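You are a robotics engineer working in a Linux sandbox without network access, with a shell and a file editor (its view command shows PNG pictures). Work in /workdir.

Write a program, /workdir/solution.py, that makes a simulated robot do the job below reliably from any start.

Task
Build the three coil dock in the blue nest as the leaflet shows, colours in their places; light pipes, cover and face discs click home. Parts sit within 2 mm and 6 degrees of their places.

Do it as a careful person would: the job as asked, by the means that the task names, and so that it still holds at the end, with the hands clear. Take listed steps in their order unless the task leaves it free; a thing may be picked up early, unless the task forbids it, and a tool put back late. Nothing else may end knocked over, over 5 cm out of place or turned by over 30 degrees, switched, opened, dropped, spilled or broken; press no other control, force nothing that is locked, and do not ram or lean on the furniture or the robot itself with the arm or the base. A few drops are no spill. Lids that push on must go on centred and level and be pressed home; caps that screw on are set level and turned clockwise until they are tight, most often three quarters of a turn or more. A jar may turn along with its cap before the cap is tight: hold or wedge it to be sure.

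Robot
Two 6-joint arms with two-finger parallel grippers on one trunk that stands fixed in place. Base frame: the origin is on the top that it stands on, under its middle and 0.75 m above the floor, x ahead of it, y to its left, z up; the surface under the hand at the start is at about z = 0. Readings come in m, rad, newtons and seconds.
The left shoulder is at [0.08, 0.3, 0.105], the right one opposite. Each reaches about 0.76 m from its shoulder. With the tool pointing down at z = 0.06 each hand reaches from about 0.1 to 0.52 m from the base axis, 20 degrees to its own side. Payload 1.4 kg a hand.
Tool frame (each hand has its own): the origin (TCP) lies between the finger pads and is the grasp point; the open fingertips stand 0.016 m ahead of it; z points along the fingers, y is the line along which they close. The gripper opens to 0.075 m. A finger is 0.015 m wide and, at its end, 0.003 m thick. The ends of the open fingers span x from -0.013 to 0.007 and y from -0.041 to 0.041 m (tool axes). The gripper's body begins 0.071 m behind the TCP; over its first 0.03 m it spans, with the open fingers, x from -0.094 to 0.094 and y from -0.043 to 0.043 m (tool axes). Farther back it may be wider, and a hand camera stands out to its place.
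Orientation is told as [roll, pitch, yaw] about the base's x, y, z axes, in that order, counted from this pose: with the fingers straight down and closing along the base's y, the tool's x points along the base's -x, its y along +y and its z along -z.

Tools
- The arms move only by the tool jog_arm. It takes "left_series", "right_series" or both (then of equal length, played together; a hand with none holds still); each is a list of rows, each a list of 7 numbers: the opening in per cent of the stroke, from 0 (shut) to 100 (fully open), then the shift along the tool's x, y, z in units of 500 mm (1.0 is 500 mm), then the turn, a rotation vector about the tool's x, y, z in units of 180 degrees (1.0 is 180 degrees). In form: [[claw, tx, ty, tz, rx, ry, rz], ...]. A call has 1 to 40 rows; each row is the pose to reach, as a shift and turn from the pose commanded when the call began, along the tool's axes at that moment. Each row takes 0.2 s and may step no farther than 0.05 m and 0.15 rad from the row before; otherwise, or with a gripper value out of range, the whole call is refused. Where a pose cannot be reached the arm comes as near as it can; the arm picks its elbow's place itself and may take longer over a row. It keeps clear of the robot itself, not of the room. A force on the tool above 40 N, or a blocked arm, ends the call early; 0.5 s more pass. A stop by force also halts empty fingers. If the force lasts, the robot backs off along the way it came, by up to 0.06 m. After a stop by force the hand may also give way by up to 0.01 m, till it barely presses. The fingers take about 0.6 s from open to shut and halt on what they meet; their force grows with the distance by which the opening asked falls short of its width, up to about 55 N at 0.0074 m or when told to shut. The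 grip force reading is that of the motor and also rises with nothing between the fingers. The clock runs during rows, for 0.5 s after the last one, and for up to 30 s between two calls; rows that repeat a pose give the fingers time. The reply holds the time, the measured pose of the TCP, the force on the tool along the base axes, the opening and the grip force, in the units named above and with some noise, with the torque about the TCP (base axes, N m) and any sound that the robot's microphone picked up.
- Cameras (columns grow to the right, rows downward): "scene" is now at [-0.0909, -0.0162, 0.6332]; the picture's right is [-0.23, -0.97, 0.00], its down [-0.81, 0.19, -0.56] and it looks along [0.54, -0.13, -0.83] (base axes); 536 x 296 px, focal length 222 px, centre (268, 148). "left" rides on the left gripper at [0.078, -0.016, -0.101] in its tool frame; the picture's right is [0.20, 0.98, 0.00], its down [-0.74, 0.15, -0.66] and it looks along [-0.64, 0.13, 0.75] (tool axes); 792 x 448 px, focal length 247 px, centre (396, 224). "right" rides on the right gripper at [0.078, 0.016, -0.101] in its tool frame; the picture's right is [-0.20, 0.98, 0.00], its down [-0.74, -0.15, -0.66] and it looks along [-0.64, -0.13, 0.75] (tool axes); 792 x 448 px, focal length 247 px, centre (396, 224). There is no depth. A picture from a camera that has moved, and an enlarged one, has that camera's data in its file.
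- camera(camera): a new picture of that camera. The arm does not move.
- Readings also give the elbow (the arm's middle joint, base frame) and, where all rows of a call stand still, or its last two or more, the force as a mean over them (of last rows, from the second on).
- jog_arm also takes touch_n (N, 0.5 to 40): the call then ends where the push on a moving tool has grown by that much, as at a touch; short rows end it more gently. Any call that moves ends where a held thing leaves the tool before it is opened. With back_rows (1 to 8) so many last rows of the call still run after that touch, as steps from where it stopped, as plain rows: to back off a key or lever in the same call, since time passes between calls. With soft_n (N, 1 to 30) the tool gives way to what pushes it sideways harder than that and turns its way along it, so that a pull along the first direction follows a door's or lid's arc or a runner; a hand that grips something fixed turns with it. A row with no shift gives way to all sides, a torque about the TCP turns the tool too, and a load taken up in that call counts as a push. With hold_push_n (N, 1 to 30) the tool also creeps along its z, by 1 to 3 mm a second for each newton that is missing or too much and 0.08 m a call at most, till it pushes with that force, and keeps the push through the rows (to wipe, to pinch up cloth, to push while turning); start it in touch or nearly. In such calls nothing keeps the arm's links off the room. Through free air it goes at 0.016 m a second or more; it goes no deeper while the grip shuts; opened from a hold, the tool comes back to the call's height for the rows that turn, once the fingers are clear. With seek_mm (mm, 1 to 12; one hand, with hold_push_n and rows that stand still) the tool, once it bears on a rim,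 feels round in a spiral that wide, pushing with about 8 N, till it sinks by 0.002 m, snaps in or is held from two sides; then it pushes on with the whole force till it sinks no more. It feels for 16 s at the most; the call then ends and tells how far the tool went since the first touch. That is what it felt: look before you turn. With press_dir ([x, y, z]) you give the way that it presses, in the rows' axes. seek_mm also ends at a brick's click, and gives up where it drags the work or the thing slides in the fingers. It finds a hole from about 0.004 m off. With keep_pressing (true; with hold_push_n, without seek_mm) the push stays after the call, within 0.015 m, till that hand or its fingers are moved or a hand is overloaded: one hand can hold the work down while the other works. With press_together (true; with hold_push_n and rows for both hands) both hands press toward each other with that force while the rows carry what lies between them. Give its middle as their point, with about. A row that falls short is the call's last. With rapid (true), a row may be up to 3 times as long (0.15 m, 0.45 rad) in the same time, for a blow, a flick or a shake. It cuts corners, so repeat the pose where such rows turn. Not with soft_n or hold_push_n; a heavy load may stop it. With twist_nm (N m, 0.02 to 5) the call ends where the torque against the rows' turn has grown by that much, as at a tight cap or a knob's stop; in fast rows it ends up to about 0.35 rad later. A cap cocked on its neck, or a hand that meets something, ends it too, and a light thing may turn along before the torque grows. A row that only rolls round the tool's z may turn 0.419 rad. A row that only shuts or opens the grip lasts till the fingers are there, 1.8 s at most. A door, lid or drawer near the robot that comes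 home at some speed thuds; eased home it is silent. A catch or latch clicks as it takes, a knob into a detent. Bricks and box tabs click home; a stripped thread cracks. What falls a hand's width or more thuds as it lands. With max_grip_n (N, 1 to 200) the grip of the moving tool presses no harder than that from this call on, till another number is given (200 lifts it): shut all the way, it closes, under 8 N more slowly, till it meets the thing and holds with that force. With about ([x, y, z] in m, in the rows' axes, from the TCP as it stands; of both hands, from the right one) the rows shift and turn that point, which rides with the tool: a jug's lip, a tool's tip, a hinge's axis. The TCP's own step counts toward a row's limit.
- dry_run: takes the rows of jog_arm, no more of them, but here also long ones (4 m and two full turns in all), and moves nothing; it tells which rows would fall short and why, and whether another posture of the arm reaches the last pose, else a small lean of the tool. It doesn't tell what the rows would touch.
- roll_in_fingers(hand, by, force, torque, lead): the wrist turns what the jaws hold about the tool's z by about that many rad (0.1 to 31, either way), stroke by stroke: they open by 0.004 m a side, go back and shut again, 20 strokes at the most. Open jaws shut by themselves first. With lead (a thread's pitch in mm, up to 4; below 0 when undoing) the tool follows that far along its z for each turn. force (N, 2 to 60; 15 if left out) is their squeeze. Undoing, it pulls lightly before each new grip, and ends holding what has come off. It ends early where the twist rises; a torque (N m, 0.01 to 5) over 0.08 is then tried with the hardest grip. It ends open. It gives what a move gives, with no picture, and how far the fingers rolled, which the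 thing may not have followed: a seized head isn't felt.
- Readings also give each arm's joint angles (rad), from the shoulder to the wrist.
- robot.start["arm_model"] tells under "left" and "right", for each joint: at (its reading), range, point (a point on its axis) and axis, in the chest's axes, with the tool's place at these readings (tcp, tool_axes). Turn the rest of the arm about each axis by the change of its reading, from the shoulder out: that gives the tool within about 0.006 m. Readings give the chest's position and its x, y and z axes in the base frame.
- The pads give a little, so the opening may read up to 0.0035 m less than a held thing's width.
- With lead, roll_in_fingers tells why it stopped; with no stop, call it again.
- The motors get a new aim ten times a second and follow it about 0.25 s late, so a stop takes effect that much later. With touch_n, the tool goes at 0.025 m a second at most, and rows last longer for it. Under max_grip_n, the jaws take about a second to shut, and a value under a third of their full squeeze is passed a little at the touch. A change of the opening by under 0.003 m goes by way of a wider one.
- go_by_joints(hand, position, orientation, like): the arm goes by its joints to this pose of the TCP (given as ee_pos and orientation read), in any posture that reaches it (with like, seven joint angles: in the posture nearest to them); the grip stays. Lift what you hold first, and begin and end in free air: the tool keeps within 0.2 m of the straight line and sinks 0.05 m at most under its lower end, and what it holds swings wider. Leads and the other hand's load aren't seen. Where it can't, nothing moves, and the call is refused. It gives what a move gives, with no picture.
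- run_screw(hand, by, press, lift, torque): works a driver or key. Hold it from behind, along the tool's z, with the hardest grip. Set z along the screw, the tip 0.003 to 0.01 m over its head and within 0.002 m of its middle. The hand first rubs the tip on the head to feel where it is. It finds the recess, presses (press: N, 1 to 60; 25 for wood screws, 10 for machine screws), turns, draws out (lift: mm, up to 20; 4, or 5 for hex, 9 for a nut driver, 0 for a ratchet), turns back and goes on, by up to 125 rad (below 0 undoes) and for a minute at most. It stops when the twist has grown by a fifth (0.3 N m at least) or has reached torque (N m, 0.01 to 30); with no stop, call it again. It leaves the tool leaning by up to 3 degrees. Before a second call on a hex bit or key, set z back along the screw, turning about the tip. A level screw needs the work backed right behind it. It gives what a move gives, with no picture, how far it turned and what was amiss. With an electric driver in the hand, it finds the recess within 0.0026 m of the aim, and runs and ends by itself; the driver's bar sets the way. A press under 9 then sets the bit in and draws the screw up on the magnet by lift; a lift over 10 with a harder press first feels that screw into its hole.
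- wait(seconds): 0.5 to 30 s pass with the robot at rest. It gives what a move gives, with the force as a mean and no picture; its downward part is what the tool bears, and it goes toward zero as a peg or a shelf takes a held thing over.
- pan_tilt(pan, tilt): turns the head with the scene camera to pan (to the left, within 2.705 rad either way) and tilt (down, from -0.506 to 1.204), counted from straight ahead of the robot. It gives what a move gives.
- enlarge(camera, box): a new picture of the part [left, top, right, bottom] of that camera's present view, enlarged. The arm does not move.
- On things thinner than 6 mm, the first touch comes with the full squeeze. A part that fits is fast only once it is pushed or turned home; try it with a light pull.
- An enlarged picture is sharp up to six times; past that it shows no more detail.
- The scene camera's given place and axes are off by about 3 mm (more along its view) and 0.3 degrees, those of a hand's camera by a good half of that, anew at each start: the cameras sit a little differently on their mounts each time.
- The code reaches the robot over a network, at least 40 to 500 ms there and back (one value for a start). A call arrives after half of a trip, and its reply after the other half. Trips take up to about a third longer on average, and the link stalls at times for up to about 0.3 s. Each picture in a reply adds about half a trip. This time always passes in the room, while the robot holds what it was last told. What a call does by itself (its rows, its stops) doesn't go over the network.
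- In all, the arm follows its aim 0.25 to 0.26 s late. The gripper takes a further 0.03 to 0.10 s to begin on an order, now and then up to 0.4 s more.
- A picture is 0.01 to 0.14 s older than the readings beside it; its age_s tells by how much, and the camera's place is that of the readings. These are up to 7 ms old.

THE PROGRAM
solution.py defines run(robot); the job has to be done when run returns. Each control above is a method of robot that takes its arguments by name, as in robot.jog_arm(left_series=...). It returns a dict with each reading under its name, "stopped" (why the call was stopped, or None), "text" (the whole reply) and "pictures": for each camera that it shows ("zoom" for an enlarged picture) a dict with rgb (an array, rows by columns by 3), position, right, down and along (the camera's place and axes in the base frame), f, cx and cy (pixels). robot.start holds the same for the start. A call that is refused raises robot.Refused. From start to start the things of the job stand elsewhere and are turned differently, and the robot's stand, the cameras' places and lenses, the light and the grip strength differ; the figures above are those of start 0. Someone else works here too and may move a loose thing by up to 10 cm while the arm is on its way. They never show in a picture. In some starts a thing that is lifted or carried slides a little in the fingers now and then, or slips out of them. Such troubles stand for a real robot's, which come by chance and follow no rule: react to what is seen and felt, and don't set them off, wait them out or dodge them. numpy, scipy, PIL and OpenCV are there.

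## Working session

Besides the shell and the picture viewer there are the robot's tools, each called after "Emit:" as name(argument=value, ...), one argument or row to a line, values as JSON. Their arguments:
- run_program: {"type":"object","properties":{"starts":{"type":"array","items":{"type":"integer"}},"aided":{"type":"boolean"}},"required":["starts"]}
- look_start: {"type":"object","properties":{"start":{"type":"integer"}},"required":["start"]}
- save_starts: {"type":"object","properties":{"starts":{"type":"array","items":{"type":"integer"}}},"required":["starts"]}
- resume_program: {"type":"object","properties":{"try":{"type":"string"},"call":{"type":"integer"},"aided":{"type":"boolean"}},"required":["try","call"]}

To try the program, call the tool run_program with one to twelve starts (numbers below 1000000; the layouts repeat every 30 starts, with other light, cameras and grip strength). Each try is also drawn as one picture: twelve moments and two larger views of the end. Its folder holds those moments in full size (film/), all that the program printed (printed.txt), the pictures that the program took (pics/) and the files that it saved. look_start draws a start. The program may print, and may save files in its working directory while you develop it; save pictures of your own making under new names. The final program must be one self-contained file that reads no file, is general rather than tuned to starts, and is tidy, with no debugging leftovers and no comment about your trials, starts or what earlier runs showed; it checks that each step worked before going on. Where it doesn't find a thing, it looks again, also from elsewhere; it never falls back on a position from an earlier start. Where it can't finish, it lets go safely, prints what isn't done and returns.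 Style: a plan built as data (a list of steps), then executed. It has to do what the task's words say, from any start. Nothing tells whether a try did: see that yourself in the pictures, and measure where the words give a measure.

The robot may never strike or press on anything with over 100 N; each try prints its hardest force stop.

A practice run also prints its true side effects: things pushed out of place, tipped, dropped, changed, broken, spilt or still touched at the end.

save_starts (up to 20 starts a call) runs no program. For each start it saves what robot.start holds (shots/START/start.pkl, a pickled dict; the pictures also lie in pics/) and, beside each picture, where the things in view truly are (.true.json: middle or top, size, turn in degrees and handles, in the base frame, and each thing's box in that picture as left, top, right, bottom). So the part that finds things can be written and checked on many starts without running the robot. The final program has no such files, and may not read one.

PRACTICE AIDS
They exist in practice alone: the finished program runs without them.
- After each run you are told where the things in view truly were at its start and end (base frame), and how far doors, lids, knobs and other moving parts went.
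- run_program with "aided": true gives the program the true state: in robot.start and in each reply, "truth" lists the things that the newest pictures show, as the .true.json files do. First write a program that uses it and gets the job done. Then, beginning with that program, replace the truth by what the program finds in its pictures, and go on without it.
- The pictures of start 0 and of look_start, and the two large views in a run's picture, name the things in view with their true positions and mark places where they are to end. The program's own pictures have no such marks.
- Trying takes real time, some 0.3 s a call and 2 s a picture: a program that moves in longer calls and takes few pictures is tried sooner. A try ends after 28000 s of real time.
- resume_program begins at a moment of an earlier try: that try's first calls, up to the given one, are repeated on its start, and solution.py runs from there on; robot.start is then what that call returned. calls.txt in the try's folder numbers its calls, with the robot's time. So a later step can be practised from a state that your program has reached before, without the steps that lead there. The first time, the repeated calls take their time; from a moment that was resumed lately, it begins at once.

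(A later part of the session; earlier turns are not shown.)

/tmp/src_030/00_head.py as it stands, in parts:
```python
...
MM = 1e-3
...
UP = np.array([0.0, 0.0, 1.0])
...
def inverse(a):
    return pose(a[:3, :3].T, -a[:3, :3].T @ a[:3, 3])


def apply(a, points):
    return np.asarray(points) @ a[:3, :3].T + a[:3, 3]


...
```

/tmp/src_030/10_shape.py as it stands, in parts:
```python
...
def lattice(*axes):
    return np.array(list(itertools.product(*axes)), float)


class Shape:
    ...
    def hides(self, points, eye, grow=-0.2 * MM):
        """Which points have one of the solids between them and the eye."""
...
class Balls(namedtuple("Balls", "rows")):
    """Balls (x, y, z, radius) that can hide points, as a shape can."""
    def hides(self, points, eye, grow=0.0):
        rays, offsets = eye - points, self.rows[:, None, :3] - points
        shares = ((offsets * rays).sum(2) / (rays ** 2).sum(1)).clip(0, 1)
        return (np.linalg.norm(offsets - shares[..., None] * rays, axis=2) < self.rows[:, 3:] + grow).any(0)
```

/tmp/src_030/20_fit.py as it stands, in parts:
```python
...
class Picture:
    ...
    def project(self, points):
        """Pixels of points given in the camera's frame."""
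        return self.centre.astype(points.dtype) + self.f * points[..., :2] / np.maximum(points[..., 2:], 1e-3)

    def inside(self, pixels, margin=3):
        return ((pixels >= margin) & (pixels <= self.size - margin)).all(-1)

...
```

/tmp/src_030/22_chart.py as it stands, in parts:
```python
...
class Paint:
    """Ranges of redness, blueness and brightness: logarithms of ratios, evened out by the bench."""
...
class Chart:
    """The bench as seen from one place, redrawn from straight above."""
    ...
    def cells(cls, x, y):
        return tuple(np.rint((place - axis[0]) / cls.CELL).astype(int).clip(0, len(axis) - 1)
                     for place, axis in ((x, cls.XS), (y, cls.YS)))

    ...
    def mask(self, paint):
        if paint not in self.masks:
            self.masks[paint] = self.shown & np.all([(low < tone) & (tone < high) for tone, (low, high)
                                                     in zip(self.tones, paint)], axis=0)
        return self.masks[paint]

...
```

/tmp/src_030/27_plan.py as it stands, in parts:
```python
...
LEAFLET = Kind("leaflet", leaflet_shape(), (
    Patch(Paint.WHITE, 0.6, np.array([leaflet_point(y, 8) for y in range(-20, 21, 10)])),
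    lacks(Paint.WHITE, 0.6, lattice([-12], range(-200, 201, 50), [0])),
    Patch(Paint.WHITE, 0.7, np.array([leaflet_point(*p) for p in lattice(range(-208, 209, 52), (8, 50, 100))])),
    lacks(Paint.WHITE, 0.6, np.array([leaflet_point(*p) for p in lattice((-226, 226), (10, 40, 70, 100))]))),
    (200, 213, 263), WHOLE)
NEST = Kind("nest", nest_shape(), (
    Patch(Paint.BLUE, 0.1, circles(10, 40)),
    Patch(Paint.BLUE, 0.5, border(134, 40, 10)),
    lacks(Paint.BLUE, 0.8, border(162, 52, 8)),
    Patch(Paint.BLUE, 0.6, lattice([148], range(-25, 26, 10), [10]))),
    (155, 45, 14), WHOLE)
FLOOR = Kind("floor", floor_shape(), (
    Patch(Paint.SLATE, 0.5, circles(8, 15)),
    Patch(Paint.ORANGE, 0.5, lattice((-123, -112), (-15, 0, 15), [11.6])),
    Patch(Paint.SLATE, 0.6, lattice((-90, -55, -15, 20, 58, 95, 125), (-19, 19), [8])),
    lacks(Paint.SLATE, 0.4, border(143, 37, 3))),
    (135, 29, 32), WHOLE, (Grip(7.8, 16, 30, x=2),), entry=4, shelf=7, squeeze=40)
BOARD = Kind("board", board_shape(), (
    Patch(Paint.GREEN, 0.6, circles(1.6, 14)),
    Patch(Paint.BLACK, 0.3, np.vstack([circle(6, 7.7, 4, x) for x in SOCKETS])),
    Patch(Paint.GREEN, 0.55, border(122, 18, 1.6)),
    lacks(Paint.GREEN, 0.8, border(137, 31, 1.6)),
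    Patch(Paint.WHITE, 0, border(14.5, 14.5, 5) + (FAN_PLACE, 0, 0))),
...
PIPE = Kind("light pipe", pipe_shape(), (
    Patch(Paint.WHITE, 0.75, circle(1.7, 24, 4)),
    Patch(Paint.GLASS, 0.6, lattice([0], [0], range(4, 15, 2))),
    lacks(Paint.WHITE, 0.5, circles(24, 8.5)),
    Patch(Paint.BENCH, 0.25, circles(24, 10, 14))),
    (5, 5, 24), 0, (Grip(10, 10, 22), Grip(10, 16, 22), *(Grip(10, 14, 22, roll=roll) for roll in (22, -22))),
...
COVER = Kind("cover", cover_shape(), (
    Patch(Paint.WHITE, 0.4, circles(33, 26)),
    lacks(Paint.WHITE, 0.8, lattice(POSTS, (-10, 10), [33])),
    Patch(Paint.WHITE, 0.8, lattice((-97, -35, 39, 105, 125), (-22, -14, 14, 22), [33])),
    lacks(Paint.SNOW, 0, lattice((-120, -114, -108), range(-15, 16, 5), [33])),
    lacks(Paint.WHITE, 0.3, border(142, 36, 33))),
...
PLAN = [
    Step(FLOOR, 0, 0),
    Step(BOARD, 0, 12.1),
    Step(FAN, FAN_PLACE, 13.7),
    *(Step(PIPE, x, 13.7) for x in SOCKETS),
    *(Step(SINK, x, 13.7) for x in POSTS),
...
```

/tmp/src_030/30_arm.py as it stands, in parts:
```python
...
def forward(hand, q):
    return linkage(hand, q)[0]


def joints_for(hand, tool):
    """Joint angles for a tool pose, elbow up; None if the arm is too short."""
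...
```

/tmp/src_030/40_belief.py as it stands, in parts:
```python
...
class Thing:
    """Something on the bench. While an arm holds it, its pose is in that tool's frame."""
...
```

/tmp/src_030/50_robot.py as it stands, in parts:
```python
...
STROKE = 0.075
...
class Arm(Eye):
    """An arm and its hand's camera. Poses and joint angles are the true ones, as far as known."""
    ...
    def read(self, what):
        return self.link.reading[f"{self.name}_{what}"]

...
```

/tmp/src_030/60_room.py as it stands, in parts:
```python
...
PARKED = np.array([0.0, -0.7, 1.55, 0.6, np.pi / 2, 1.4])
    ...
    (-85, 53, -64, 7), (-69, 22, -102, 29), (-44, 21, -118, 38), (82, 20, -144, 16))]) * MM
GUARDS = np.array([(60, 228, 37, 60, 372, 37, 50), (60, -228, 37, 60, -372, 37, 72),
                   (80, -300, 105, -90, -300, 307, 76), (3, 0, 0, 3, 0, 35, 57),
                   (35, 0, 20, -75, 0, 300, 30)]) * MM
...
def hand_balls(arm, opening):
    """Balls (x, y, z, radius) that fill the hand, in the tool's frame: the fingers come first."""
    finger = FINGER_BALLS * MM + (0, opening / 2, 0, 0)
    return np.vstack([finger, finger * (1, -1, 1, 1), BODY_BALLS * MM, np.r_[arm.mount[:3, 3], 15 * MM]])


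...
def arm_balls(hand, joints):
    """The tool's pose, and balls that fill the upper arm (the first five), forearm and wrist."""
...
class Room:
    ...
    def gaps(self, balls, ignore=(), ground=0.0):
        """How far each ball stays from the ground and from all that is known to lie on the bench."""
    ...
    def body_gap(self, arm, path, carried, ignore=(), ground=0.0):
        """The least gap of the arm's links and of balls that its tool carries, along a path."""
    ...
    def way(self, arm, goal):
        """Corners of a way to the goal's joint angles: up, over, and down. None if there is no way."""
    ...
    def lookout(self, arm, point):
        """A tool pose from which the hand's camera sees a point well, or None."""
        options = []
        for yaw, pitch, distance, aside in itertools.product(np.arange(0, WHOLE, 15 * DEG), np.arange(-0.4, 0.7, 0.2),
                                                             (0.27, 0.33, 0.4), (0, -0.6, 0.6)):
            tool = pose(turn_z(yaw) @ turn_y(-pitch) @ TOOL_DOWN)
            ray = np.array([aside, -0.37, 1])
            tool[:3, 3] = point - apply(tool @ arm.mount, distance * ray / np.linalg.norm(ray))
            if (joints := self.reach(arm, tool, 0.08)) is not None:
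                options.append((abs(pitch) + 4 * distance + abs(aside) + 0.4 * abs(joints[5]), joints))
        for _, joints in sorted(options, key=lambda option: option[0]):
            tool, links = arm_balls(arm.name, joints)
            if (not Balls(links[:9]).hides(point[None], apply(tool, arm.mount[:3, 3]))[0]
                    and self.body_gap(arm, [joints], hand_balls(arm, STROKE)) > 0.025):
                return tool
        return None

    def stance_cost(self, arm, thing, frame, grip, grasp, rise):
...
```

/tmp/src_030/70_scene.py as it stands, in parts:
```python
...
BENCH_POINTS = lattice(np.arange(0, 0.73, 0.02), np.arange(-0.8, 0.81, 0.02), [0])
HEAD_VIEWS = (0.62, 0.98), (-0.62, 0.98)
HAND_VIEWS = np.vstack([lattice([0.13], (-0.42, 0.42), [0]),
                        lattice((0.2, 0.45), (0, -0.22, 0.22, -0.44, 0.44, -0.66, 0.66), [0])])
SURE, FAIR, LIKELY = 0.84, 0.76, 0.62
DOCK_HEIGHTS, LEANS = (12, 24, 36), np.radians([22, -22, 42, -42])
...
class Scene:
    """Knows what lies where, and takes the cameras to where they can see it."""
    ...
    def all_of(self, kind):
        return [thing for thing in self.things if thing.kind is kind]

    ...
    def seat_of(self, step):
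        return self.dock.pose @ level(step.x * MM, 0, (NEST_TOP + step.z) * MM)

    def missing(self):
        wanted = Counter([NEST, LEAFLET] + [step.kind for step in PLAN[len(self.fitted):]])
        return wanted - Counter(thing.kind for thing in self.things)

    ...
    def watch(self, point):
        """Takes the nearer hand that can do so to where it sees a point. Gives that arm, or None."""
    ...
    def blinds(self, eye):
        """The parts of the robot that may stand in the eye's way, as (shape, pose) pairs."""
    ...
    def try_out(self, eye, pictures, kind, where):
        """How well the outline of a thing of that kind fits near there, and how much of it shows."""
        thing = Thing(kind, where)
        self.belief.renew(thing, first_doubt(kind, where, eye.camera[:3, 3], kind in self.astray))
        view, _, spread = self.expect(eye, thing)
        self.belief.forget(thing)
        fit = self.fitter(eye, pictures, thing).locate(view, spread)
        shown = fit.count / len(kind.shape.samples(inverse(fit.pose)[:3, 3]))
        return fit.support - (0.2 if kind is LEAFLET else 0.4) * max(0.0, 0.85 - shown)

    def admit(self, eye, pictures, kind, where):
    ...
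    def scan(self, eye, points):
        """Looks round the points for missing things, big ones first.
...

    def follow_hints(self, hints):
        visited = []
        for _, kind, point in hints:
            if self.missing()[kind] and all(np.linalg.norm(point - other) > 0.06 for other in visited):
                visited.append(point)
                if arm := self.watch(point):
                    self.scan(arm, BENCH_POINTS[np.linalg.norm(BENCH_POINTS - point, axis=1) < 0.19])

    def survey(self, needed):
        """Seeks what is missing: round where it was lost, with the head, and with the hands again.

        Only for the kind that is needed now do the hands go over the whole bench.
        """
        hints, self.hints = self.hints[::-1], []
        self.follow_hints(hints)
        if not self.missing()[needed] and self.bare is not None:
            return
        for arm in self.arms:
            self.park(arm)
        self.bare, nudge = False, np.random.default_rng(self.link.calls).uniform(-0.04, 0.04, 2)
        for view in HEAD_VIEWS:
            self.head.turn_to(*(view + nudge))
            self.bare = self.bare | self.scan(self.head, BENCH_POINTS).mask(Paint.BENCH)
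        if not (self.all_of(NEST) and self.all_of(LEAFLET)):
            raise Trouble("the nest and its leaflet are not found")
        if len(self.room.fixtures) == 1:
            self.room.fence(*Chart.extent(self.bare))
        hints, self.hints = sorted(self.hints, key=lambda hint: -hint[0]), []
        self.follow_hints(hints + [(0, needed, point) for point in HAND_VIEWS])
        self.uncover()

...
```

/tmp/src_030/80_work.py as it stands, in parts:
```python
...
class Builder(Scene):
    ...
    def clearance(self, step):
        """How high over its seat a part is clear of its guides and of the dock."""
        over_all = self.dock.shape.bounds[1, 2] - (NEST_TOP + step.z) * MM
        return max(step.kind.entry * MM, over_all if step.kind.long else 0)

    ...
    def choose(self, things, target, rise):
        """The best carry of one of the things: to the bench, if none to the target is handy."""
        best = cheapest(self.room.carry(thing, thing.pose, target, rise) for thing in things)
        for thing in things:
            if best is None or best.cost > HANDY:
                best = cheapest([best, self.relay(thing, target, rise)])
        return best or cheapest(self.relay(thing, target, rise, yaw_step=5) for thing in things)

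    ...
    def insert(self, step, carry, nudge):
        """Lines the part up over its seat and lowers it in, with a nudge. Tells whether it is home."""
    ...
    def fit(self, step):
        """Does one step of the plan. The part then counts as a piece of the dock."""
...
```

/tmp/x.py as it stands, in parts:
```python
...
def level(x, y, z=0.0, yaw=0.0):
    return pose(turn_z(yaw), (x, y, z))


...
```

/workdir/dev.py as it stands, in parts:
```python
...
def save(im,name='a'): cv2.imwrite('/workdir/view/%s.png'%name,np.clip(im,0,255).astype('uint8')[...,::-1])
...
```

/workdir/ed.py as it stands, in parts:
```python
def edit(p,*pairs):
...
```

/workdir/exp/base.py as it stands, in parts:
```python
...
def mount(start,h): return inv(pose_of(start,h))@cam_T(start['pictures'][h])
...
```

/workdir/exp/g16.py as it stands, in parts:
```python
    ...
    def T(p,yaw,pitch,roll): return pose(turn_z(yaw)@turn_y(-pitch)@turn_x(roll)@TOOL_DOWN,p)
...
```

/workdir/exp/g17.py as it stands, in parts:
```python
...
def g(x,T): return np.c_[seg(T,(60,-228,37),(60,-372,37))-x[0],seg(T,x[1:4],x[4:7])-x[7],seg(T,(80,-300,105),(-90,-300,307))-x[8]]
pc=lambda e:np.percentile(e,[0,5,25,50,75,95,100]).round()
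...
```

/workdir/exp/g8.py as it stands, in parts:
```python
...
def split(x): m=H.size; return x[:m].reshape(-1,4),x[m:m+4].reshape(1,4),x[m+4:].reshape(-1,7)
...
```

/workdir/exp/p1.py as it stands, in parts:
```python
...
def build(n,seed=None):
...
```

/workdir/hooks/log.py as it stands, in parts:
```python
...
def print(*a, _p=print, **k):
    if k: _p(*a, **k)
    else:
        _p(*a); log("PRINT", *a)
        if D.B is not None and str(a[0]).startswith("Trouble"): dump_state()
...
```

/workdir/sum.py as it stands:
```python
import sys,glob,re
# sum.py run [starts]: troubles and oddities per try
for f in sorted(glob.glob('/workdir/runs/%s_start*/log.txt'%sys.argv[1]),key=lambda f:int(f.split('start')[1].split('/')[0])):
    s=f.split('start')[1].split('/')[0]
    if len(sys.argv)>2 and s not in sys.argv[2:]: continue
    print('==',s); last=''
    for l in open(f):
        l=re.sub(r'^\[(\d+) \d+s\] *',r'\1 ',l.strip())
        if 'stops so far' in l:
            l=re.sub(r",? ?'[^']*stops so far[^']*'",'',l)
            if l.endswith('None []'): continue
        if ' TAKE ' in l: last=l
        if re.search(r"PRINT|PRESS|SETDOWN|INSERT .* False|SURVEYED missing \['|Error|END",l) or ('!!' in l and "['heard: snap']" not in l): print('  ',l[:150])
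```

```bash
cd /workdir && cat >> exp/g17.py <<'E'
print()
for r in (50,53):
  for c in (54,58,62):
    e=g(np.array([r,60,-300,50,80,-300,105,1,c]),H).min(1); print(r,c,pc(e[K]),pc(e[~K]))
    e=g(np.array([r,88,-323,74,71,-296,103,c,c-6]),H).min(1); print('    ',pc(e[K]),pc(e[~K]))
E
python exp/g17.py | tail -12; grep -l "other arm" runs/0[123]*/log.txt; f=$(grep -l "other arm" runs/0[123]*/log.txt | head -1); grep -n -A1 -B3 "other arm" $f | head -24 | cut -c1-230
```

```text
50 54 [-15. -11.  -4.  -1.   2.   7.  13.] [-18. -10.  -3.  -1.   3.  11.  17.]
     [-15.  -6.  -0.   2.   4.   7.  16.] [-18. -10.  -3.  -1.   3.  11.  17.]
50 58 [-17. -15.  -7.  -4.  -1.   5.  13.] [-18. -11.  -5.  -2.   2.  11.  17.]
     [-15.  -9.  -4.  -2.   0.   4.  13.] [-18. -10.  -4.  -1.   2.  11.  17.]
50 62 [-21. -18. -11.  -8.  -5.   1.  13.] [-20. -13.  -6.  -2.   1.  10.  17.]
     [-15. -13.  -8.  -5.  -3.   1.  13.] [-18. -11.  -5.  -2.   2.  11.  17.]
53 54 [-18. -11.  -5.  -2.   1.   5.  10.] [-21. -13.  -6.  -4.  -0.   8.  14.]
     [-18.  -7.  -2.   1.   4.   6.  16.] [-21. -13.  -6.  -4.   0.   8.  14.]
53 58 [-18. -15.  -8.  -5.  -2.   3.  10.] [-21. -14.  -7.  -4.  -1.   8.  14.]
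     [-18. -10.  -4.  -2.   0.   3.  12.] [-21. -13.  -6.  -4.   0.   8.  14.]
53 62 [-21. -18. -11.  -8.  -5.   1.  10.] [-21. -15.  -8.  -5.  -1.   8.  14.]
     [-18. -13.  -8.  -5.  -4.   1.  10.] [-21. -13.  -7.  -4.  -1.   8.  14.]
runs/023_start111/log.txt
132-[97 328s]   see#58 left fan  OK 0.94 n=106 r(-0.6 1.8 1.0) t(-4.3 -0.1 8.5) cpu 0.2
133-[98 331s]   move left n=5  at [ 167.  -254.7   34.3] err [0.6 0.9 1.9] dq [ -2   2 -11  15  -2  -6] F [-1.  3. -1.] w 35.9
134-[99 332s]   see#59 left fan  OK 0.94 n=106 r(0.2 0.7 0.1) t(-0.2 0.6 0.1) cpu 0.2
135:[100 333s]   !! jog_arm None ['left hand out of reach, approached as far as the arm can: row 2 (row 2: the arm would meet the other arm; short by 0.005 m and 0.0 rad)']
136-[100 333s]   move left n=5  at [ 167.1 -254.7   32.8] err [3.8 6.5 9.8] dq [-10 -25   5  31  -6 -16] F [-1.  4. -0.] w 35.9
137-[101 334s]   see#60 left fan  OK 0.93 n=106 r(0.1 0.6 0.1) t(-0.4 0.3 -0.2) cpu 0.2
138:[102 335s]   !! jog_arm None ['left hand out of reach, approached as far as the arm can: row 1 (row 1: the arm would meet the other arm; short by 0.007 m and 0.0 rad)']
139-[102 335s]   move left n=4  at [ 167.4 -254.6   33.2] err [ 4.1  6.5 10.1] dq [-10 -22  -2  36  -4 -17] F [-1.  3. -0.] w 35.9
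140:[103 336s]   !! jog_arm None ['left hand out of reach, approached as far as the arm can: row 1 (row 1: the arm would meet the other arm; short by 0.007 m and 0.0 rad)']
141-[103 336s]   move left n=4  at [ 167.4 -254.6   33.2] err [ 4.1  6.5 10.1] dq [-10 -22  -2  36  -4 -17] F [-0.  2. -0.] w 35.9
142:[104 337s]   !! jog_arm None ['left hand out of reach, approached as far as the arm can: row 1 (row 1: the arm would meet the other arm; short by 0.006 m and 0.0 rad)']
143-[104 337s]   move left n=4  at [ 167.4 -254.8   33.2] err [ 4.1  6.4 10.1] dq [-10 -22  -3  37  -4 -17] F [-1.  2.  1.] w 35.9
--
148-[108 344s]   see#61 left fan  OK 0.93 n=106 r(-0.5 1.0 0.5) t(-0.9 -1.3 2.3) cpu 0.1
149-[109 346s]   move left n=6  at [ 166.9 -254.9   36.6] err [0.4 0.4 4.2] dq [-1 -5 -6 10  0 -1] F [-2.  4. -0.] w 36.1
150-[110 347s]   see#62 left fan  OK 0.94 n=106 r(0.2 0.4 -0.1) t(-0.7 1.5 -0.3) cpu 0.1
151:[111 349s]   !! jog_arm None ['left hand out of reach, approached as far as the arm can: row 2 (row 2: the arm would meet the other arm; short by 0.004 m and 0.0 rad)']
152-[111 349s]   move left n=6  at [ 167.9 -254.8   35.4] err [ 4.5  6.1 12.3] dq [-10 -35  16  20  -1  -9] F [-0.  2.  0.] w 36.1
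153-[112 350s]   see#63 left fan  OK 0.94 n=106 r(-0.1 0.4 0.2) t(-0.1 -0.1 -0.1) cpu 0.2
154:[113 351s]   !! jog_arm None ['left hand out of reach, approached as far as the arm can: row 1 (row 1: the arm would meet the other arm; short by 0.007 m and 0.0 rad)']
155-[113 351s]   move left n=4  at [ 167.7 -254.8   35.4] err [ 4.4  6.  12.4] dq [-10 -33  12  23  -1 -10] F [-0.  4.  1.] w 36.1
156:[114 352s]   !! jog_arm None ['left hand out of reach, approached as far as the arm can: row 1 (row 1: the arm would meet the other arm; short by 0.007 m and 0.0 rad)']
157-[114 352s]   move left n=4  at [ 167.7 -254.8   35.4] err [ 4.4  6.  12.4] dq [-10 -33  12  23  -1 -10] F [-1.  2.  0.] w 36.1
158:[115 353s]   !! jog_arm None ['left hand out of reach, approached as far as the arm can: row 1 (row 1: the arm would meet the other arm; short by 0.007 m and 0.0 rad)']
```

```bash
cd /workdir && cat src/00_head.py | sed -n 1,40p; grep -n "def hides" -A16 src/10_shape.py; grep -n "class Picture" -A40 src/20_fit.py
```

```text
"""Builds the three coil dock in the blue nest, in the order of its leaflet.

The head camera maps the bench. Every grasp and every placing is then aimed with the hand's own
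camera, by fitting the known outline of the part, and of what it goes on, to enlarged pictures.
Lengths are in metres, except in the drawings of the parts, which are in millimetres.
"""
import itertools
from collections import Counter, namedtuple
from contextlib import suppress
from dataclasses import dataclass
from functools import lru_cache

import cv2
import numpy as np
from scipy import ndimage
from scipy.spatial import ConvexHull
from scipy.spatial.transform import Rotation

MM = 1e-3
DEG = np.pi / 180
UP = np.array([0.0, 0.0, 1.0])


class Trouble(Exception):
    """A step did not work out as it should."""


# ---------------------------------------------------------------- poses

def turn(vector):
    return cv2.Rodrigues(np.asarray(vector, float))[0]


def turn_x(angle):
    return turn([angle, 0, 0])


def turn_y(angle):
    return turn([0, angle, 0])

165:    def hides(self, points, eye, grow=-0.2 * MM):
166-        """Which points have one of the solids between them and the eye."""
167-        rays = eye - points
168-        rays[np.abs(rays) < 1e-9] = 1e-9
169-        hidden = np.zeros(len(points), bool)
170-        for solid in self.solids:
171-            hidden |= solid.stops(points, rays, grow)
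172-        return hidden
173-
174-
175-class Balls(namedtuple("Balls", "rows")):
176-    """Balls (x, y, z, radius) that can hide points, as a shape can."""
177-
178:    def hides(self, points, eye, grow=0.0):
179-        rays, offsets = eye - points, self.rows[:, None, :3] - points
180-        shares = ((offsets * rays).sum(2) / (rays ** 2).sum(1)).clip(0, 1)
181-        return (np.linalg.norm(offsets - shares[..., None] * rays, axis=2) < self.rows[:, 3:] + grow).any(0)
182-
4:class Picture:
5-    def __init__(self, data):
6-        self.rgb = np.asarray(data["rgb"])
7-        self.f, self.centre = data["f"], np.array([data["cx"], data["cy"]])
8-        self.size = np.array(self.rgb.shape[1::-1])
9-        axes = np.c_[data["right"], data["down"], data["along"]]
10-        self.pose = pose(Rotation.from_matrix(axes).as_matrix(), data["position"])
11-
12-    def project(self, points):
13-        """Pixels of points given in the camera's frame."""
14-        return self.centre.astype(points.dtype) + self.f * points[..., :2] / np.maximum(points[..., 2:], 1e-3)
15-
16-    def inside(self, pixels, margin=3):
17-        return ((pixels >= margin) & (pixels <= self.size - margin)).all(-1)
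18-
19-    @lru_cache(8)
20-    def blurred(self, blur):
21-        image = self.rgb.astype(np.float32)
22-        return cv2.GaussianBlur(image, (0, 0), blur) if blur else image
23-
24-    def colours(self, pixels, blur=0.0):
25-        grid = (pixels - 0.5).astype(np.float32)
26-        return cv2.remap(self.blurred(round(3 * blur) / 3), grid[..., 0], grid[..., 1], cv2.INTER_LINEAR,
27-                         borderMode=cv2.BORDER_REPLICATE)
28-
29-    @lru_cache(6)
30-    def slopes(self, blur, shrink):
31-        """Colour gradients down and across a shrunk and blurred copy, evened out for brightness."""
32-        small = cv2.resize(self.rgb.astype(np.float32), None, fx=1 / shrink, fy=1 / shrink,
33-                           interpolation=cv2.INTER_AREA)
34-        smooth = cv2.GaussianBlur(small, (0, 0), blur / shrink)
35-        gain = 100 * max(1.0, 0.8 * blur) / shrink / (60 + smooth.mean(2, keepdims=True))
36-        return [slope * gain for slope in np.gradient(smooth, axis=(0, 1))]
37-
38-
39-Fit = namedtuple("Fit", "pose step information support count")
40-
41-
42-class Fitter:
43-    """Finds a shape's pose in the camera's frame from pictures taken from one place.
44-
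```

```bash
cd /workdir && python - <<'E'
import sys; sys.path.insert(0,'/workdir')
from ed import edit
edit('src/00_head.py',('from scipy.spatial import ConvexHull\n','from scipy.spatial import ConvexHull, KDTree\n'))
edit('src/60_room.py',('''(60, -228, 37, 60, -372, 37, 72),
                   (80, -300, 105, -90, -300, 307, 76),''','''(60, -228, 37, 60, -372, 37, 52),
                   (80, -300, 105, -90, -300, 307, 57),'''))
edit('src/70_scene.py',
('''HAND_VIEWS = np.vstack([lattice([0.13], (-0.42, 0.42), [0]),
                        lattice((0.2, 0.45), (0, -0.22, 0.22, -0.44, 0.44, -0.66, 0.66), [0])])
''',''),
('''        """How well the outline of a thing of that kind fits near there, and how much of it shows."""
''','''        """How well the outline of a thing of that kind fits near there, and how much of it shows.

        A part may hide the nest's orange mark. The leaflet has that end on the left, which then decides.
        """
'''),
('''        return fit.support - (0.2 if kind is LEAFLET else 0.4) * max(0.0, 0.85 - shown)
''','''        handicap = 0.15 if kind is NEST and where[1, 0] > 0 else 0
        return fit.support - (0.2 if kind is LEAFLET else 0.4) * max(0.0, 0.85 - shown) - handicap
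'''),
('''    def follow_hints(self, hints):
        visited = []
        for _, kind, point in hints:
            if self.missing()[kind] and all(np.linalg.norm(point - other) > 0.06 for other in visited):
                visited.append(point)
                if arm := self.watch(point):
                    self.scan(arm, BENCH_POINTS[np.linalg.norm(BENCH_POINTS - point, axis=1) < 0.19])
''','''    def overlooked(self, eye, points):
        """Which of the points are out of the eye's sight: too far aside, or behind the robot or a part."""
        camera = eye.camera
        local = apply(inverse(camera), points)
        missed = ~eye.lens.inside(eye.lens.project(local), 8) | (np.linalg.norm(local, axis=1) > 2.2 * camera[2, 3])
        for shape, where in self.blinds(eye) + [(t.shape, t.place) for t in self.things if t.kind.long]:
            missed |= shape.hides(apply(inverse(where), points), apply(inverse(where), camera[:3, 3]), 8 * MM)
        return missed

    def visit(self, point):
        """Scans round a point with a hand's camera. Gives that arm, or None."""
        if arm := self.watch(point):
            self.scan(arm, BENCH_POINTS[np.linalg.norm(BENCH_POINTS - point, axis=1) < 0.19])
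        return arm

    def follow_hints(self, hints):
        visited = []
        for _, kind, point in hints:
            if self.missing()[kind] and all(np.linalg.norm(point - other) > 0.06 for other in visited):
                visited.append(point)
                self.visit(point)

    def comb(self, needed, points):
        """Takes the hands' cameras over the free ones of the points, big patches first, until a kind is found."""
        random = np.random.default_rng(self.link.calls)
        points = points[self.room.gaps(np.c_[points + 4 * MM * UP, np.zeros(len(points))], (), -np.inf) > 10 * MM]
        while self.missing()[needed] and len(points):
            crowds = KDTree(points).query_ball_point(points, 0.08, return_length=True)
            if crowds.max() < 4:
                break
            point = points[np.argmax(crowds * random.uniform(0.8, 1, len(points)))]
            apart, arm = np.linalg.norm(points - point, axis=1), self.visit(point)
            points = points[(apart > 0.03) & ((apart > 0.17) | self.overlooked(arm, points)) if arm else apart > 0.05]
'''),
('''        Only for the kind that is needed now do the hands go over the whole bench.
''','''        Only for the kind that is needed now do the hands go over the bench, first where the head cannot see.
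'''),
('''        self.bare, nudge = False, np.random.default_rng(self.link.calls).uniform(-0.04, 0.04, 2)
''','''        self.bare, unseen, nudge = False, True, np.random.default_rng(self.link.calls).uniform(-0.04, 0.04, 2)
'''),
('''.mask(Paint.BENCH)
''','''.mask(Paint.BENCH)
            unseen = unseen & self.overlooked(self.head, BENCH_POINTS)
'''),
('''        self.follow_hints(hints + [(0, needed, point) for point in HAND_VIEWS])
''','''        self.follow_hints(hints)
        self.comb(needed, BENCH_POINTS[unseen])
        self.comb(needed, BENCH_POINTS[unseen | self.bare[Chart.cells(*BENCH_POINTS.T[:2])]])
'''))
E
ls runs/030_start189/*.pkl | grep state; grep -n "class Kind" -B1 -A3 src/27_plan.py | head -3; cat /tmp/p1.py | head -40
```

```text
25-@dataclass(frozen=True, eq=False)
26:class Kind:
27-    """A sort of thing: half its length and width, and its height, in millimetres.
exec(open('/workdir/dev.py').read())
import json
class R:
    class Refused(Exception): pass
def layout(n):
    T={}
    for f in glob.glob('/workdir/shots/%d/pics/*.true.json'%n):
        j=json.load(open(f)); 
        for t in (j['things'] if isinstance(j,dict) else j): T[(t['name'],*np.round(t['centre'][:2],2))]=t
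    return list(T.values())
def build(n,seed=None):
    R.start=pickle.load(open('/workdir/shots/%d/start.pkl'%n,'rb')); B=Builder(R); L=layout(n); T=truth_things(L)
    if not any(k is NEST for k,_,_ in T): return None,L
    for k,w,_ in T: B.things.append(Thing(k,w))
    N=B.dock.pose[:3,3]; B.things.append(Thing(LEAFLET,level(N[0]+.22,N[1]+.02))); B.dock.shape=nest_shape()
    B.room.fence(np.array([-.06,N[1]-.6]),np.array([N[0]+.435,N[1]+.6]))
    X,Y=np.meshgrid(Chart.XS,Chart.YS,indexing='ij'); B.bare=(abs(Y-N[1])<.6)&~((abs(X-N[0]+.025)<.068)&(abs(Y-N[1]+.305)<.108))&~((abs(X-N[0])<.05)&(abs(Y-N[1]-.305)<.14))
    if seed is not None:
        rng=np.random.default_rng(seed)
        for a in B.arms: a.errors[0]+=JOINT_ERROR*rng.standard_normal(6)
    return B,L
if __name__=='__main__':
  for n in map(int,sys.argv[1:]):
    B,L=build(n)
    if B is None: print(n,'no nest',len(L)); continue
    out=[]; t0=time.process_time()
    for step in PLAN:
        things=B.all_of(step.kind); target=above(B.seat_of(step),step.kind.drop*MM)
        if things:
            c=B.choose(things,target,B.clearance(step)+14*MM)
            th=c.thing if c else things[-1]
            if c is None or c.cost>(4 if B.on_dock(c.target) else 7): out.append('%s(%.2f,%.2f):'%(step.kind.name,*th.pose[:2,3])+('NONE' if c is None else '%s%.1f/g%d/%d'%('' if B.on_dock(c.target) else 'R',c.cost,step.kind.grips.index(c.grip),round(np.arcsin(-c.grasp[2,0])/DEG))))
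            B.things.remove(th)
        else: out.append('-'+step.kind.name[:5])
        B.dock.shape.add(step.kind.shape,step.x,NEST_TOP+step.z)
    print(n,'%.0fs'%(time.process_time()-t0),*out,flush=True)
```

```bash
cd /workdir && cat > /tmp/c1.py <<'E'
exec(open('/tmp/p1.py').read().split("if __name__")[0])
B,L=build(9); J={a.name:PARKED.copy() for a in B.arms}
Arm.joints=property(lambda a:J[a.name])
def go(self,arm,tool):
    for a in self.arms: J[a.name]=PARKED.copy()
    j=joints_for(arm.name,tool); ok=self.room.way(arm,j) is not None; J[arm.name]=j
    if not ok: print('   no way')
Scene.go=go; Scene.find_bearings=lambda s,a:None
P=np.array([[.133,.336,0],[.133,.336,.024]])
views=[]
def scan(self,eye,points):
    views.append(1); print(len(views),eye.name,points.mean(0)[:2].round(2),eye.camera[:3,3].round(2),~self.overlooked(eye,P),'%.0fs'%(time.time()-t0))
Scene.scan=scan
unseen=True
for n in (1,2):
    B.head.told=pickle.load(open('/workdir/runs/030_start189/scan%d.pkl'%n,'rb'))['camera']; unseen=unseen&B.overlooked(B.head,BENCH_POINTS)
im=np.zeros((37,81,3)); im[...,0]=255*unseen.reshape(37,81); im[...,1]=100*B.bare[Chart.cells(*BENCH_POINTS.T[:2])].reshape(37,81); save(cv2.resize(im[::-1,::-1],None,fx=10,fy=10,interpolation=0))
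t0=time.time(); B.things[:]=[t for t in B.things if t.kind is not PIPE]
B.comb(PIPE,BENCH_POINTS[unseen]); print('phase 2')
B.comb(PIPE,BENCH_POINTS[unseen|B.bare[Chart.cells(*BENCH_POINTS.T[:2])]])
for a in B.arms: J[a.name]=PARKED.copy()
B.things[:]=[t for t in B.things if t.kind not in (FLOOR,BOARD)]
th=Thing(PIPE,level(.133,.336,0)); B.things.append(th); step=PLAN[5]
c=B.choose([th],B.seat_of(step),B.clearance(step)+14*MM); print(c and (c.cost,c.arm.name,c.grip,(c.source@c.grasp)[:3,2],c.target[:3,3]))
E
python /tmp/c1.py
```

```text
1 left [0.12 0.68] [0.1  0.58 0.23] [False False] 0s
2 left [0.1  0.48] [0.06 0.39 0.25] [False False] 0s
3 left [0.3 0.7] [0.22 0.59 0.2 ] [False False] 0s
4 left [0.6 0.5] [0.39 0.41 0.19] [False False] 1s
5 right [ 0.15 -0.38] [ 0.12 -0.22  0.22] [False False] 1s
6 left [0.5  0.62] [0.35 0.51 0.2 ] [False False] 1s
7 left [0.15 0.34] [0.12 0.18 0.22] [ True  True] 1s
8 left [0.5  0.46] [0.37 0.4  0.23] [False False] 1s
9 left [0.44 0.54] [0.33 0.45 0.23] [False False] 1s
10 left [0.32 0.4 ] [0.23 0.36 0.25] [False False] 1s
11 left [0.48 0.65] [0.36 0.52 0.2 ] [False False] 2s
12 left [ 0.1  -0.42] [ 0.12 -0.07  0.18] [False False] 2s
13 left [0.36 0.14] [0.23 0.19 0.23] [False False] 2s
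14 left [0.36 0.24] [0.26 0.25 0.25] [False False] 2s
15 left [0.5  0.54] [0.35 0.43 0.2 ] [False False] 2s
16 left [0.44 0.46] [0.31 0.4  0.23] [False False] 3s
17 left [0.13 0.6 ] [0.09 0.5  0.25] [False False] 3s
18 left [0.63 0.5 ] [0.39 0.39 0.23] [False False] 3s
19 left [0.44 0.62] [0.32 0.48 0.2 ] [False False] 3s
20 left [0.44 0.42] [0.31 0.36 0.23] [False False] 3s
   no way
21 right [ 0.08 -0.42] [-0.15 -0.38  0.22] [False False] 12s
phase 2
22 left [0.12 0.63] [0.1  0.5  0.23] [False False] 12s
23 left [0.16 0.1 ] [0.1  0.17 0.25] [False False] 13s
24 left [0.54 0.68] [0.4  0.55 0.16] [False False] 13s
25 right [ 0.59 -0.08] [ 0.4  -0.12  0.16] [False False] 13s
26 right [ 0.22 -0.26] [ 0.09 -0.2   0.23] [False False] 13s
27 right [ 0.44 -0.1 ] [ 0.31 -0.15  0.23] [False False] 13s
28 right [ 0.12 -0.12] [ 0.06 -0.21  0.25] [False False] 13s
29 left [0.42 0.2 ] [0.28 0.22 0.23] [False False] 14s
30 left [0.18 0.32] [0.09 0.19 0.22] [False False] 14s
31 right [ 0.57 -0.3 ] [ 0.4  -0.28  0.2 ] [False False] 14s
32 left [0.3 0.7] [0.22 0.59 0.2 ] [False False] 14s
33 left [0.6  0.54] [0.42 0.52 0.16] [False False] 14s
34 left [0.1  0.46] [0.02 0.32 0.23] [False False] 14s
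35 left [0.61 0.69] [0.36 0.55 0.18] [False False] 15s
36 left [0.4 0.5] [0.29 0.41 0.23] [False False] 15s
37 right [ 0.42 -0.34] [ 0.28 -0.32  0.23] [False False] 15s
38 left [0.09 0.18] [-0.05  0.32  0.22] [False False] 15s
39 left [0.48 0.06] [0.31 0.14 0.2 ] [False False] 16s
40 left [0.44 0.6 ] [0.32 0.46 0.2 ] [False False] 16s
41 left [0.61 0.71] [0.36 0.59 0.18] [False False] 16s
42 left [0.44 0.48] [0.33 0.39 0.23] [False False] 16s
43 right [ 0.14 -0.38] [ 0.15 -0.23  0.22] [False False] 16s
44 left [0.5  0.44] [0.37 0.38 0.23] [False False] 16s
45 left [0.5  0.62] [0.35 0.51 0.2 ] [False False] 17s
46 left [0.22 0.52] [0.19 0.43 0.25] [False False] 17s
47 right [ 0.32 -0.2 ] [ 0.22 -0.21  0.25] [False False] 17s
   no way
48 right [ 0.08 -0.36] [-0.16 -0.38  0.22] [False False] 26s
49 left [0.44 0.65] [0.32 0.52 0.2 ] [False False] 26s
50 left [0.32 0.04] [0.21 0.13 0.23] [False False] 26s
51 left [0.5  0.54] [0.35 0.43 0.2 ] [False False] 26s
52 right [ 0.63 -0.04] [ 0.4  -0.18  0.23] [False False] 26s
53 left [0.63 0.68] [0.4  0.53 0.18] [False False] 27s
54 left [0.14 0.38] [0.15 0.23 0.22] [ True  True] 27s
55 left [0.08 0.69] [0.02 0.6  0.23] [False False] 27s
56 left [0.44 0.42] [0.31 0.36 0.23] [False False] 27s
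57 right [ 0.08 -0.22] [-0.1  -0.34  0.22] [False False] 35s
58 left [0.08 0.32] [0.12 0.42 0.22] [False False] 35s
59 left [0.44 0.52] [0.33 0.43 0.23] [False False] 35s
60 left [0.5  0.66] [0.36 0.51 0.16] [False False] 35s
(np.float64(7.49796213105779), 'left', Grip(width=10, tips=14, top=22, x=0.0, yaws=(), push=0.0, roll=22), array([-0.129, -0.375, -0.918]), array([0.3  , 0.117, 0.024]))
```

View /workdir/view/a.png

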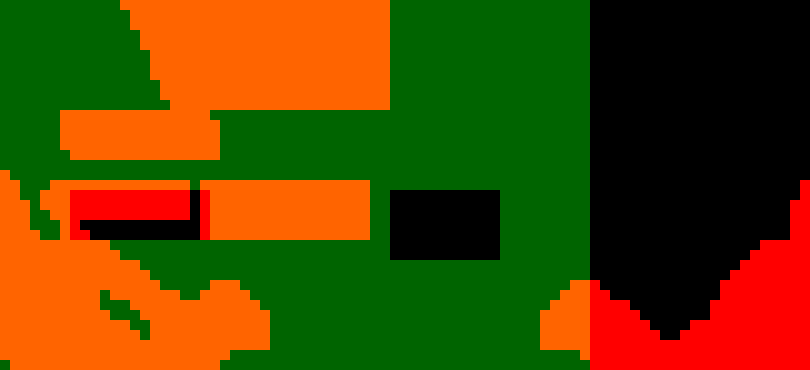

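```bash
cd /workdir && python - <<'E'
import sys; sys.path.insert(0,'/workdir')
from ed import edit
edit('src/70_scene.py',
('''        for shape, where in self.blinds(eye) + [(t.shape, t.place) for t in self.things if t.kind.long]:
            missed''','''        for shape, where in self.blinds(eye) + [(t.shape, t.place) for t in self.all_of(COVER) + self.all_of(NEST)]:
            missed'''),
('''        points = points[self.room.gaps(np.c_[points + 4 * MM * UP, np.zeros(len(points))], (), -np.inf) > 10 * MM]
''','''        points = points[self.room.gaps(np.c_[points + 20 * MM * UP, np.full(len(points), 16 * MM)]) > 0]
'''))
edit('src/60_room.py',
('''        for _, joints in sorted(options, key=lambda option: option[0]):
            tool, links = arm_balls(arm.name, joints)
            if (not Balls(links[:9]).hides(point[None], apply(tool, arm.mount[:3, 3]))[0]
                    and self.body_gap(arm, [joints], hand_balls(arm, STROKE)) > 0.025):
                return tool
        return None
''','''
        def clear(joints):
            tool, links = arm_balls(arm.name, joints)
            return (not Balls(links[:9]).hides(point[None], apply(tool, arm.mount[:3, 3]), 10 * MM)[0]
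                    and self.body_gap(arm, [joints], hand_balls(arm, STROKE)) > 0.025)

        postures = filter(clear, (joints for _, joints in sorted(options, key=lambda option: option[0])))
        return next((forward(arm.name, joints) for joints in itertools.islice(postures, 0, 12, 4)
                     if self.way(arm, joints)), None)
'''))
E
python /tmp/c1.py
```

```text
1 left [0.12 0.69] [0.1  0.6  0.23] [False False] 0s
2 left [0.1  0.56] [0.06 0.47 0.25] [False False] 0s
3 left [0.32 0.71] [0.24 0.61 0.2 ] [False False] 1s
4 right [ 0.15 -0.36] [ 0.12 -0.2   0.22] [False False] 1s
5 left [0.14 0.36] [0.15 0.21 0.22] [ True  True] 1s
6 left [0.1  0.46] [0.02 0.32 0.23] [False False] 1s
7 left [0.5  0.62] [0.35 0.51 0.2 ] [False False] 2s
8 left [0.16 0.64] [0.14 0.5  0.23] [False False] 2s
9 left [0.5  0.48] [0.33 0.41 0.2 ] [False False] 2s
10 right [ 0.12 -0.42] [ 0.23 -0.25  0.15] [False False] 2s
11 left [0.48 0.66] [0.34 0.51 0.16] [False False] 3s
12 left [0.5  0.58] [0.35 0.47 0.2 ] [False False] 3s
phase 2
13 left [0.13 0.66] [0.12 0.54 0.23] [False False] 3s
14 left [0.13 0.1 ] [0.06 0.19 0.25] [False False] 3s
15 right [ 0.54 -0.12] [ 0.36 -0.15  0.2 ] [False False] 4s
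16 left [0.58 0.64] [0.42 0.51 0.16] [False False] 4s
17 right [ 0.28 -0.3 ] [ 0.19 -0.28  0.25] [False False] 4s
18 left [0.44 0.12] [0.31 0.17 0.23] [False False] 4s
19 left [0.42 0.69] [0.28 0.57 0.16] [False False] 5s
20 right [ 0.13 -0.14] [ 0.14 -0.29  0.22] [False False] 5s
21 left [0.18 0.34] [0.09 0.21 0.22] [False False] 5s
22 right [ 0.59 -0.3 ] [ 0.4  -0.28  0.16] [False False] 6s
23 left [0.1 0.5] [0.06 0.41 0.25] [False False] 6s
24 left [0.44 0.36] [0.31 0.3  0.23] [False False] 6s
25 right [ 0.38 -0.18] [ 0.24 -0.2   0.23] [False False] 6s
26 left [0.6  0.69] [0.39 0.58 0.15] [False False] 6s
27 right [ 0.15 -0.36] [ 0.12 -0.2   0.22] [False False] 7s
28 left [0.22 0.71] [0.19 0.6  0.2 ] [False False] 7s
29 left [0.54 0.5 ] [0.37 0.43 0.2 ] [False False] 7s
30 right [ 0.16 -0.12] [ 0.1  -0.19  0.25] [False False] 7s
31 right [ 0.6  -0.02] [ 0.44 -0.11  0.16] [False False] 8s
32 left [0.6  0.71] [0.34 0.59 0.18] [False False] 8s
33 left [0.38 0.58] [0.29 0.47 0.23] [False False] 8s
34 left [0.14 0.34] [0.15 0.19 0.22] [ True  True] 8s
35 right [ 0.48 -0.3 ] [ 0.34 -0.28  0.23] [False False] 9s
36 left [0.08 0.71] [0.02 0.6  0.2 ] [False False] 9s
37 left [0.26 0.04] [0.17 0.15 0.23] [False False] 9s
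38 left [0.5  0.46] [0.37 0.4  0.23] [False False] 9s
39 left [0.62 0.69] [0.38 0.55 0.18] [False False] 10s
40 right [ 0.11 -0.42] [ 0.21 -0.25  0.15] [False False] 10s
41 right [ 0.42 -0.08] [ 0.29 -0.13  0.23] [False False] 10s
42 left [0.24 0.5 ] [0.19 0.42 0.25] [False False] 10s
43 left [0.5  0.54] [0.35 0.43 0.2 ] [False False] 11s
44 left [0.08 0.16] [-0.02  0.3   0.23] [False False] 11s
(np.float64(7.49796213105779), 'left', Grip(width=10, tips=14, top=22, x=0.0, yaws=(), push=0.0, roll=22), array([-0.129, -0.375, -0.918]), array([0.3  , 0.117, 0.024]))
```

```bash
cd /workdir && grep -n "PRINT" runs/030_start182/log.txt runs/030_start201/log.txt runs/030_start199/log.txt | cut -c1-130; python sum.py 030 2>&1 | cut -c1-220 | head -60
```

```text
runs/030_start182/log.txt:151:[115 449s] PRINT Trouble: the right arm has no free way.
runs/030_start182/log.txt:325:[257 919s] PRINT Trouble: the heat sink is not where it was seen.
runs/030_start182/log.txt:677:[532 1797s] PRINT Trouble: the left arm was stopped: stopped in row 11 (left hand): the held thing l
runs/030_start182/log.txt:845:[670 2307s] PRINT All parts are fitted.
runs/030_start201/log.txt:588:[453 1610s] PRINT Trouble: the right arm was stopped: stopped in row 16 (right hand): the held thing
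runs/030_start201/log.txt:659:[508 1738s] PRINT Trouble: the red coil does not go in.
runs/030_start201/log.txt:800:[622 2156s] PRINT Trouble: the fingers did not close on the grey face disc.
runs/030_start201/log.txt:865:[675 2331s] PRINT All parts are fitted.
runs/030_start199/log.txt:395:[297 1067s] PRINT Trouble: the left arm was stopped: stopped in row 7 (left hand): the held thing le
runs/030_start199/log.txt:729:[562 1964s] PRINT Trouble: the right arm was stopped: stopped in row 9 (right hand): the held thing 
runs/030_start199/log.txt:785:[603 2089s] PRINT All parts are fitted.
== 180
   301 INSERT ferrite False  clicks 3/3 r(-0.2 0.1 0.0) t(-0.7 0.1 6.1)
   567 PRINT All parts are fitted.
   567 END cpu 99
== 182
   115 PRINT Trouble: the right arm has no free way.
   117 SETDOWN
   131 SETDOWN
   257 PRINT Trouble: the heat sink is not where it was seen.
   532 !! jog_arm stopped in row 11 (left hand): the held thing left the tool; the commanded pose is now the measured one ['stopped in row 11 (left hand)
   532 PRINT Trouble: the left arm was stopped: stopped in row 11 (left hand): the held thing left the tool; the commanded pose is now the measured one.
   670 PRINT All parts are fitted.
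   670 END cpu 125
== 183
   45 SURVEYED missing ['grey face disc']
   117 SETDOWN
   472 INSERT red coil False  clicks 3/3 r(-0.4 -0.2 -0.0) t(0.6 -1.5 4.8)
   498 SETDOWN
   546 SETDOWN
   654 PRESS pink face disc 76 0
   663 PRINT All parts are fitted.
   663 END cpu 123
== 189
   51 SURVEYED missing ['light pipe']
   255 SURVEYED missing ['light pipe']
   407 SURVEYED missing ['light pipe']
   563 SURVEYED missing ['light pipe']
   if D.vain > 2: raise SystemError("search in vain")
   SystemError: search in vain
   563 PRINT CRASH
   563 END cpu 107
== 193
   582 PRINT All parts are fitted.
   582 END cpu 107
== 199
   167 SETDOWN
   297 !! jog_arm stopped in row 7 (left hand): the held thing left the tool; the commanded pose is now the measured one ['stopped in row 7 (left hand): 
   297 PRINT Trouble: the left arm was stopped: stopped in row 7 (left hand): the held thing left the tool; the commanded pose is now the measured one.
   471 SETDOWN
   522 !! jog_arm None ['heard: pop']
   525 PRESS black face disc -72 0
   562 !! jog_arm stopped in row 9 (right hand): the held thing left the tool; the commanded pose is now the measured one ['stopped in row 9 (right hand)
   562 PRINT Trouble: the right arm was stopped: stopped in row 9 (right hand): the held thing left the tool; the commanded pose is now the measured one.
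   603 PRINT All parts are fitted.
   603 END cpu 117
== 200
   481 !! jog_arm None ['heard: pop']
   484 PRESS black face disc -72 0
   536 PRINT All parts are fitted.
   536 END cpu 98
== 201
   108 SETDOWN
   453 !! jog_arm stopped in row 16 (right hand): the held thing left the tool; the commanded pose is now the measured one ['stopped in row 16 (right han
   453 PRINT Trouble: the right arm was stopped: stopped in row 16 (right hand): the held thing left the tool; the commanded pose is now the measured one
   494 INSERT red coil False  clicks 3/3 r(-0.1 -0.1 -0.0) t(-0.5 -0.1 5.3)
   508 INSERT red coil False [-0.3  0.2] clicks 3/3 r(-0.4 -0.2 -0.0) t(1.6 0.3 5.1)
   508 PRINT Trouble: the red coil does not go in.
   510 SETDOWN
   535 INSERT red coil False  clicks 3/3 r(-0.1 0.2 0.0) t(0.9 0.2 4.6)
   622 PRINT Trouble: the fingers did not close on the grey face disc.
```

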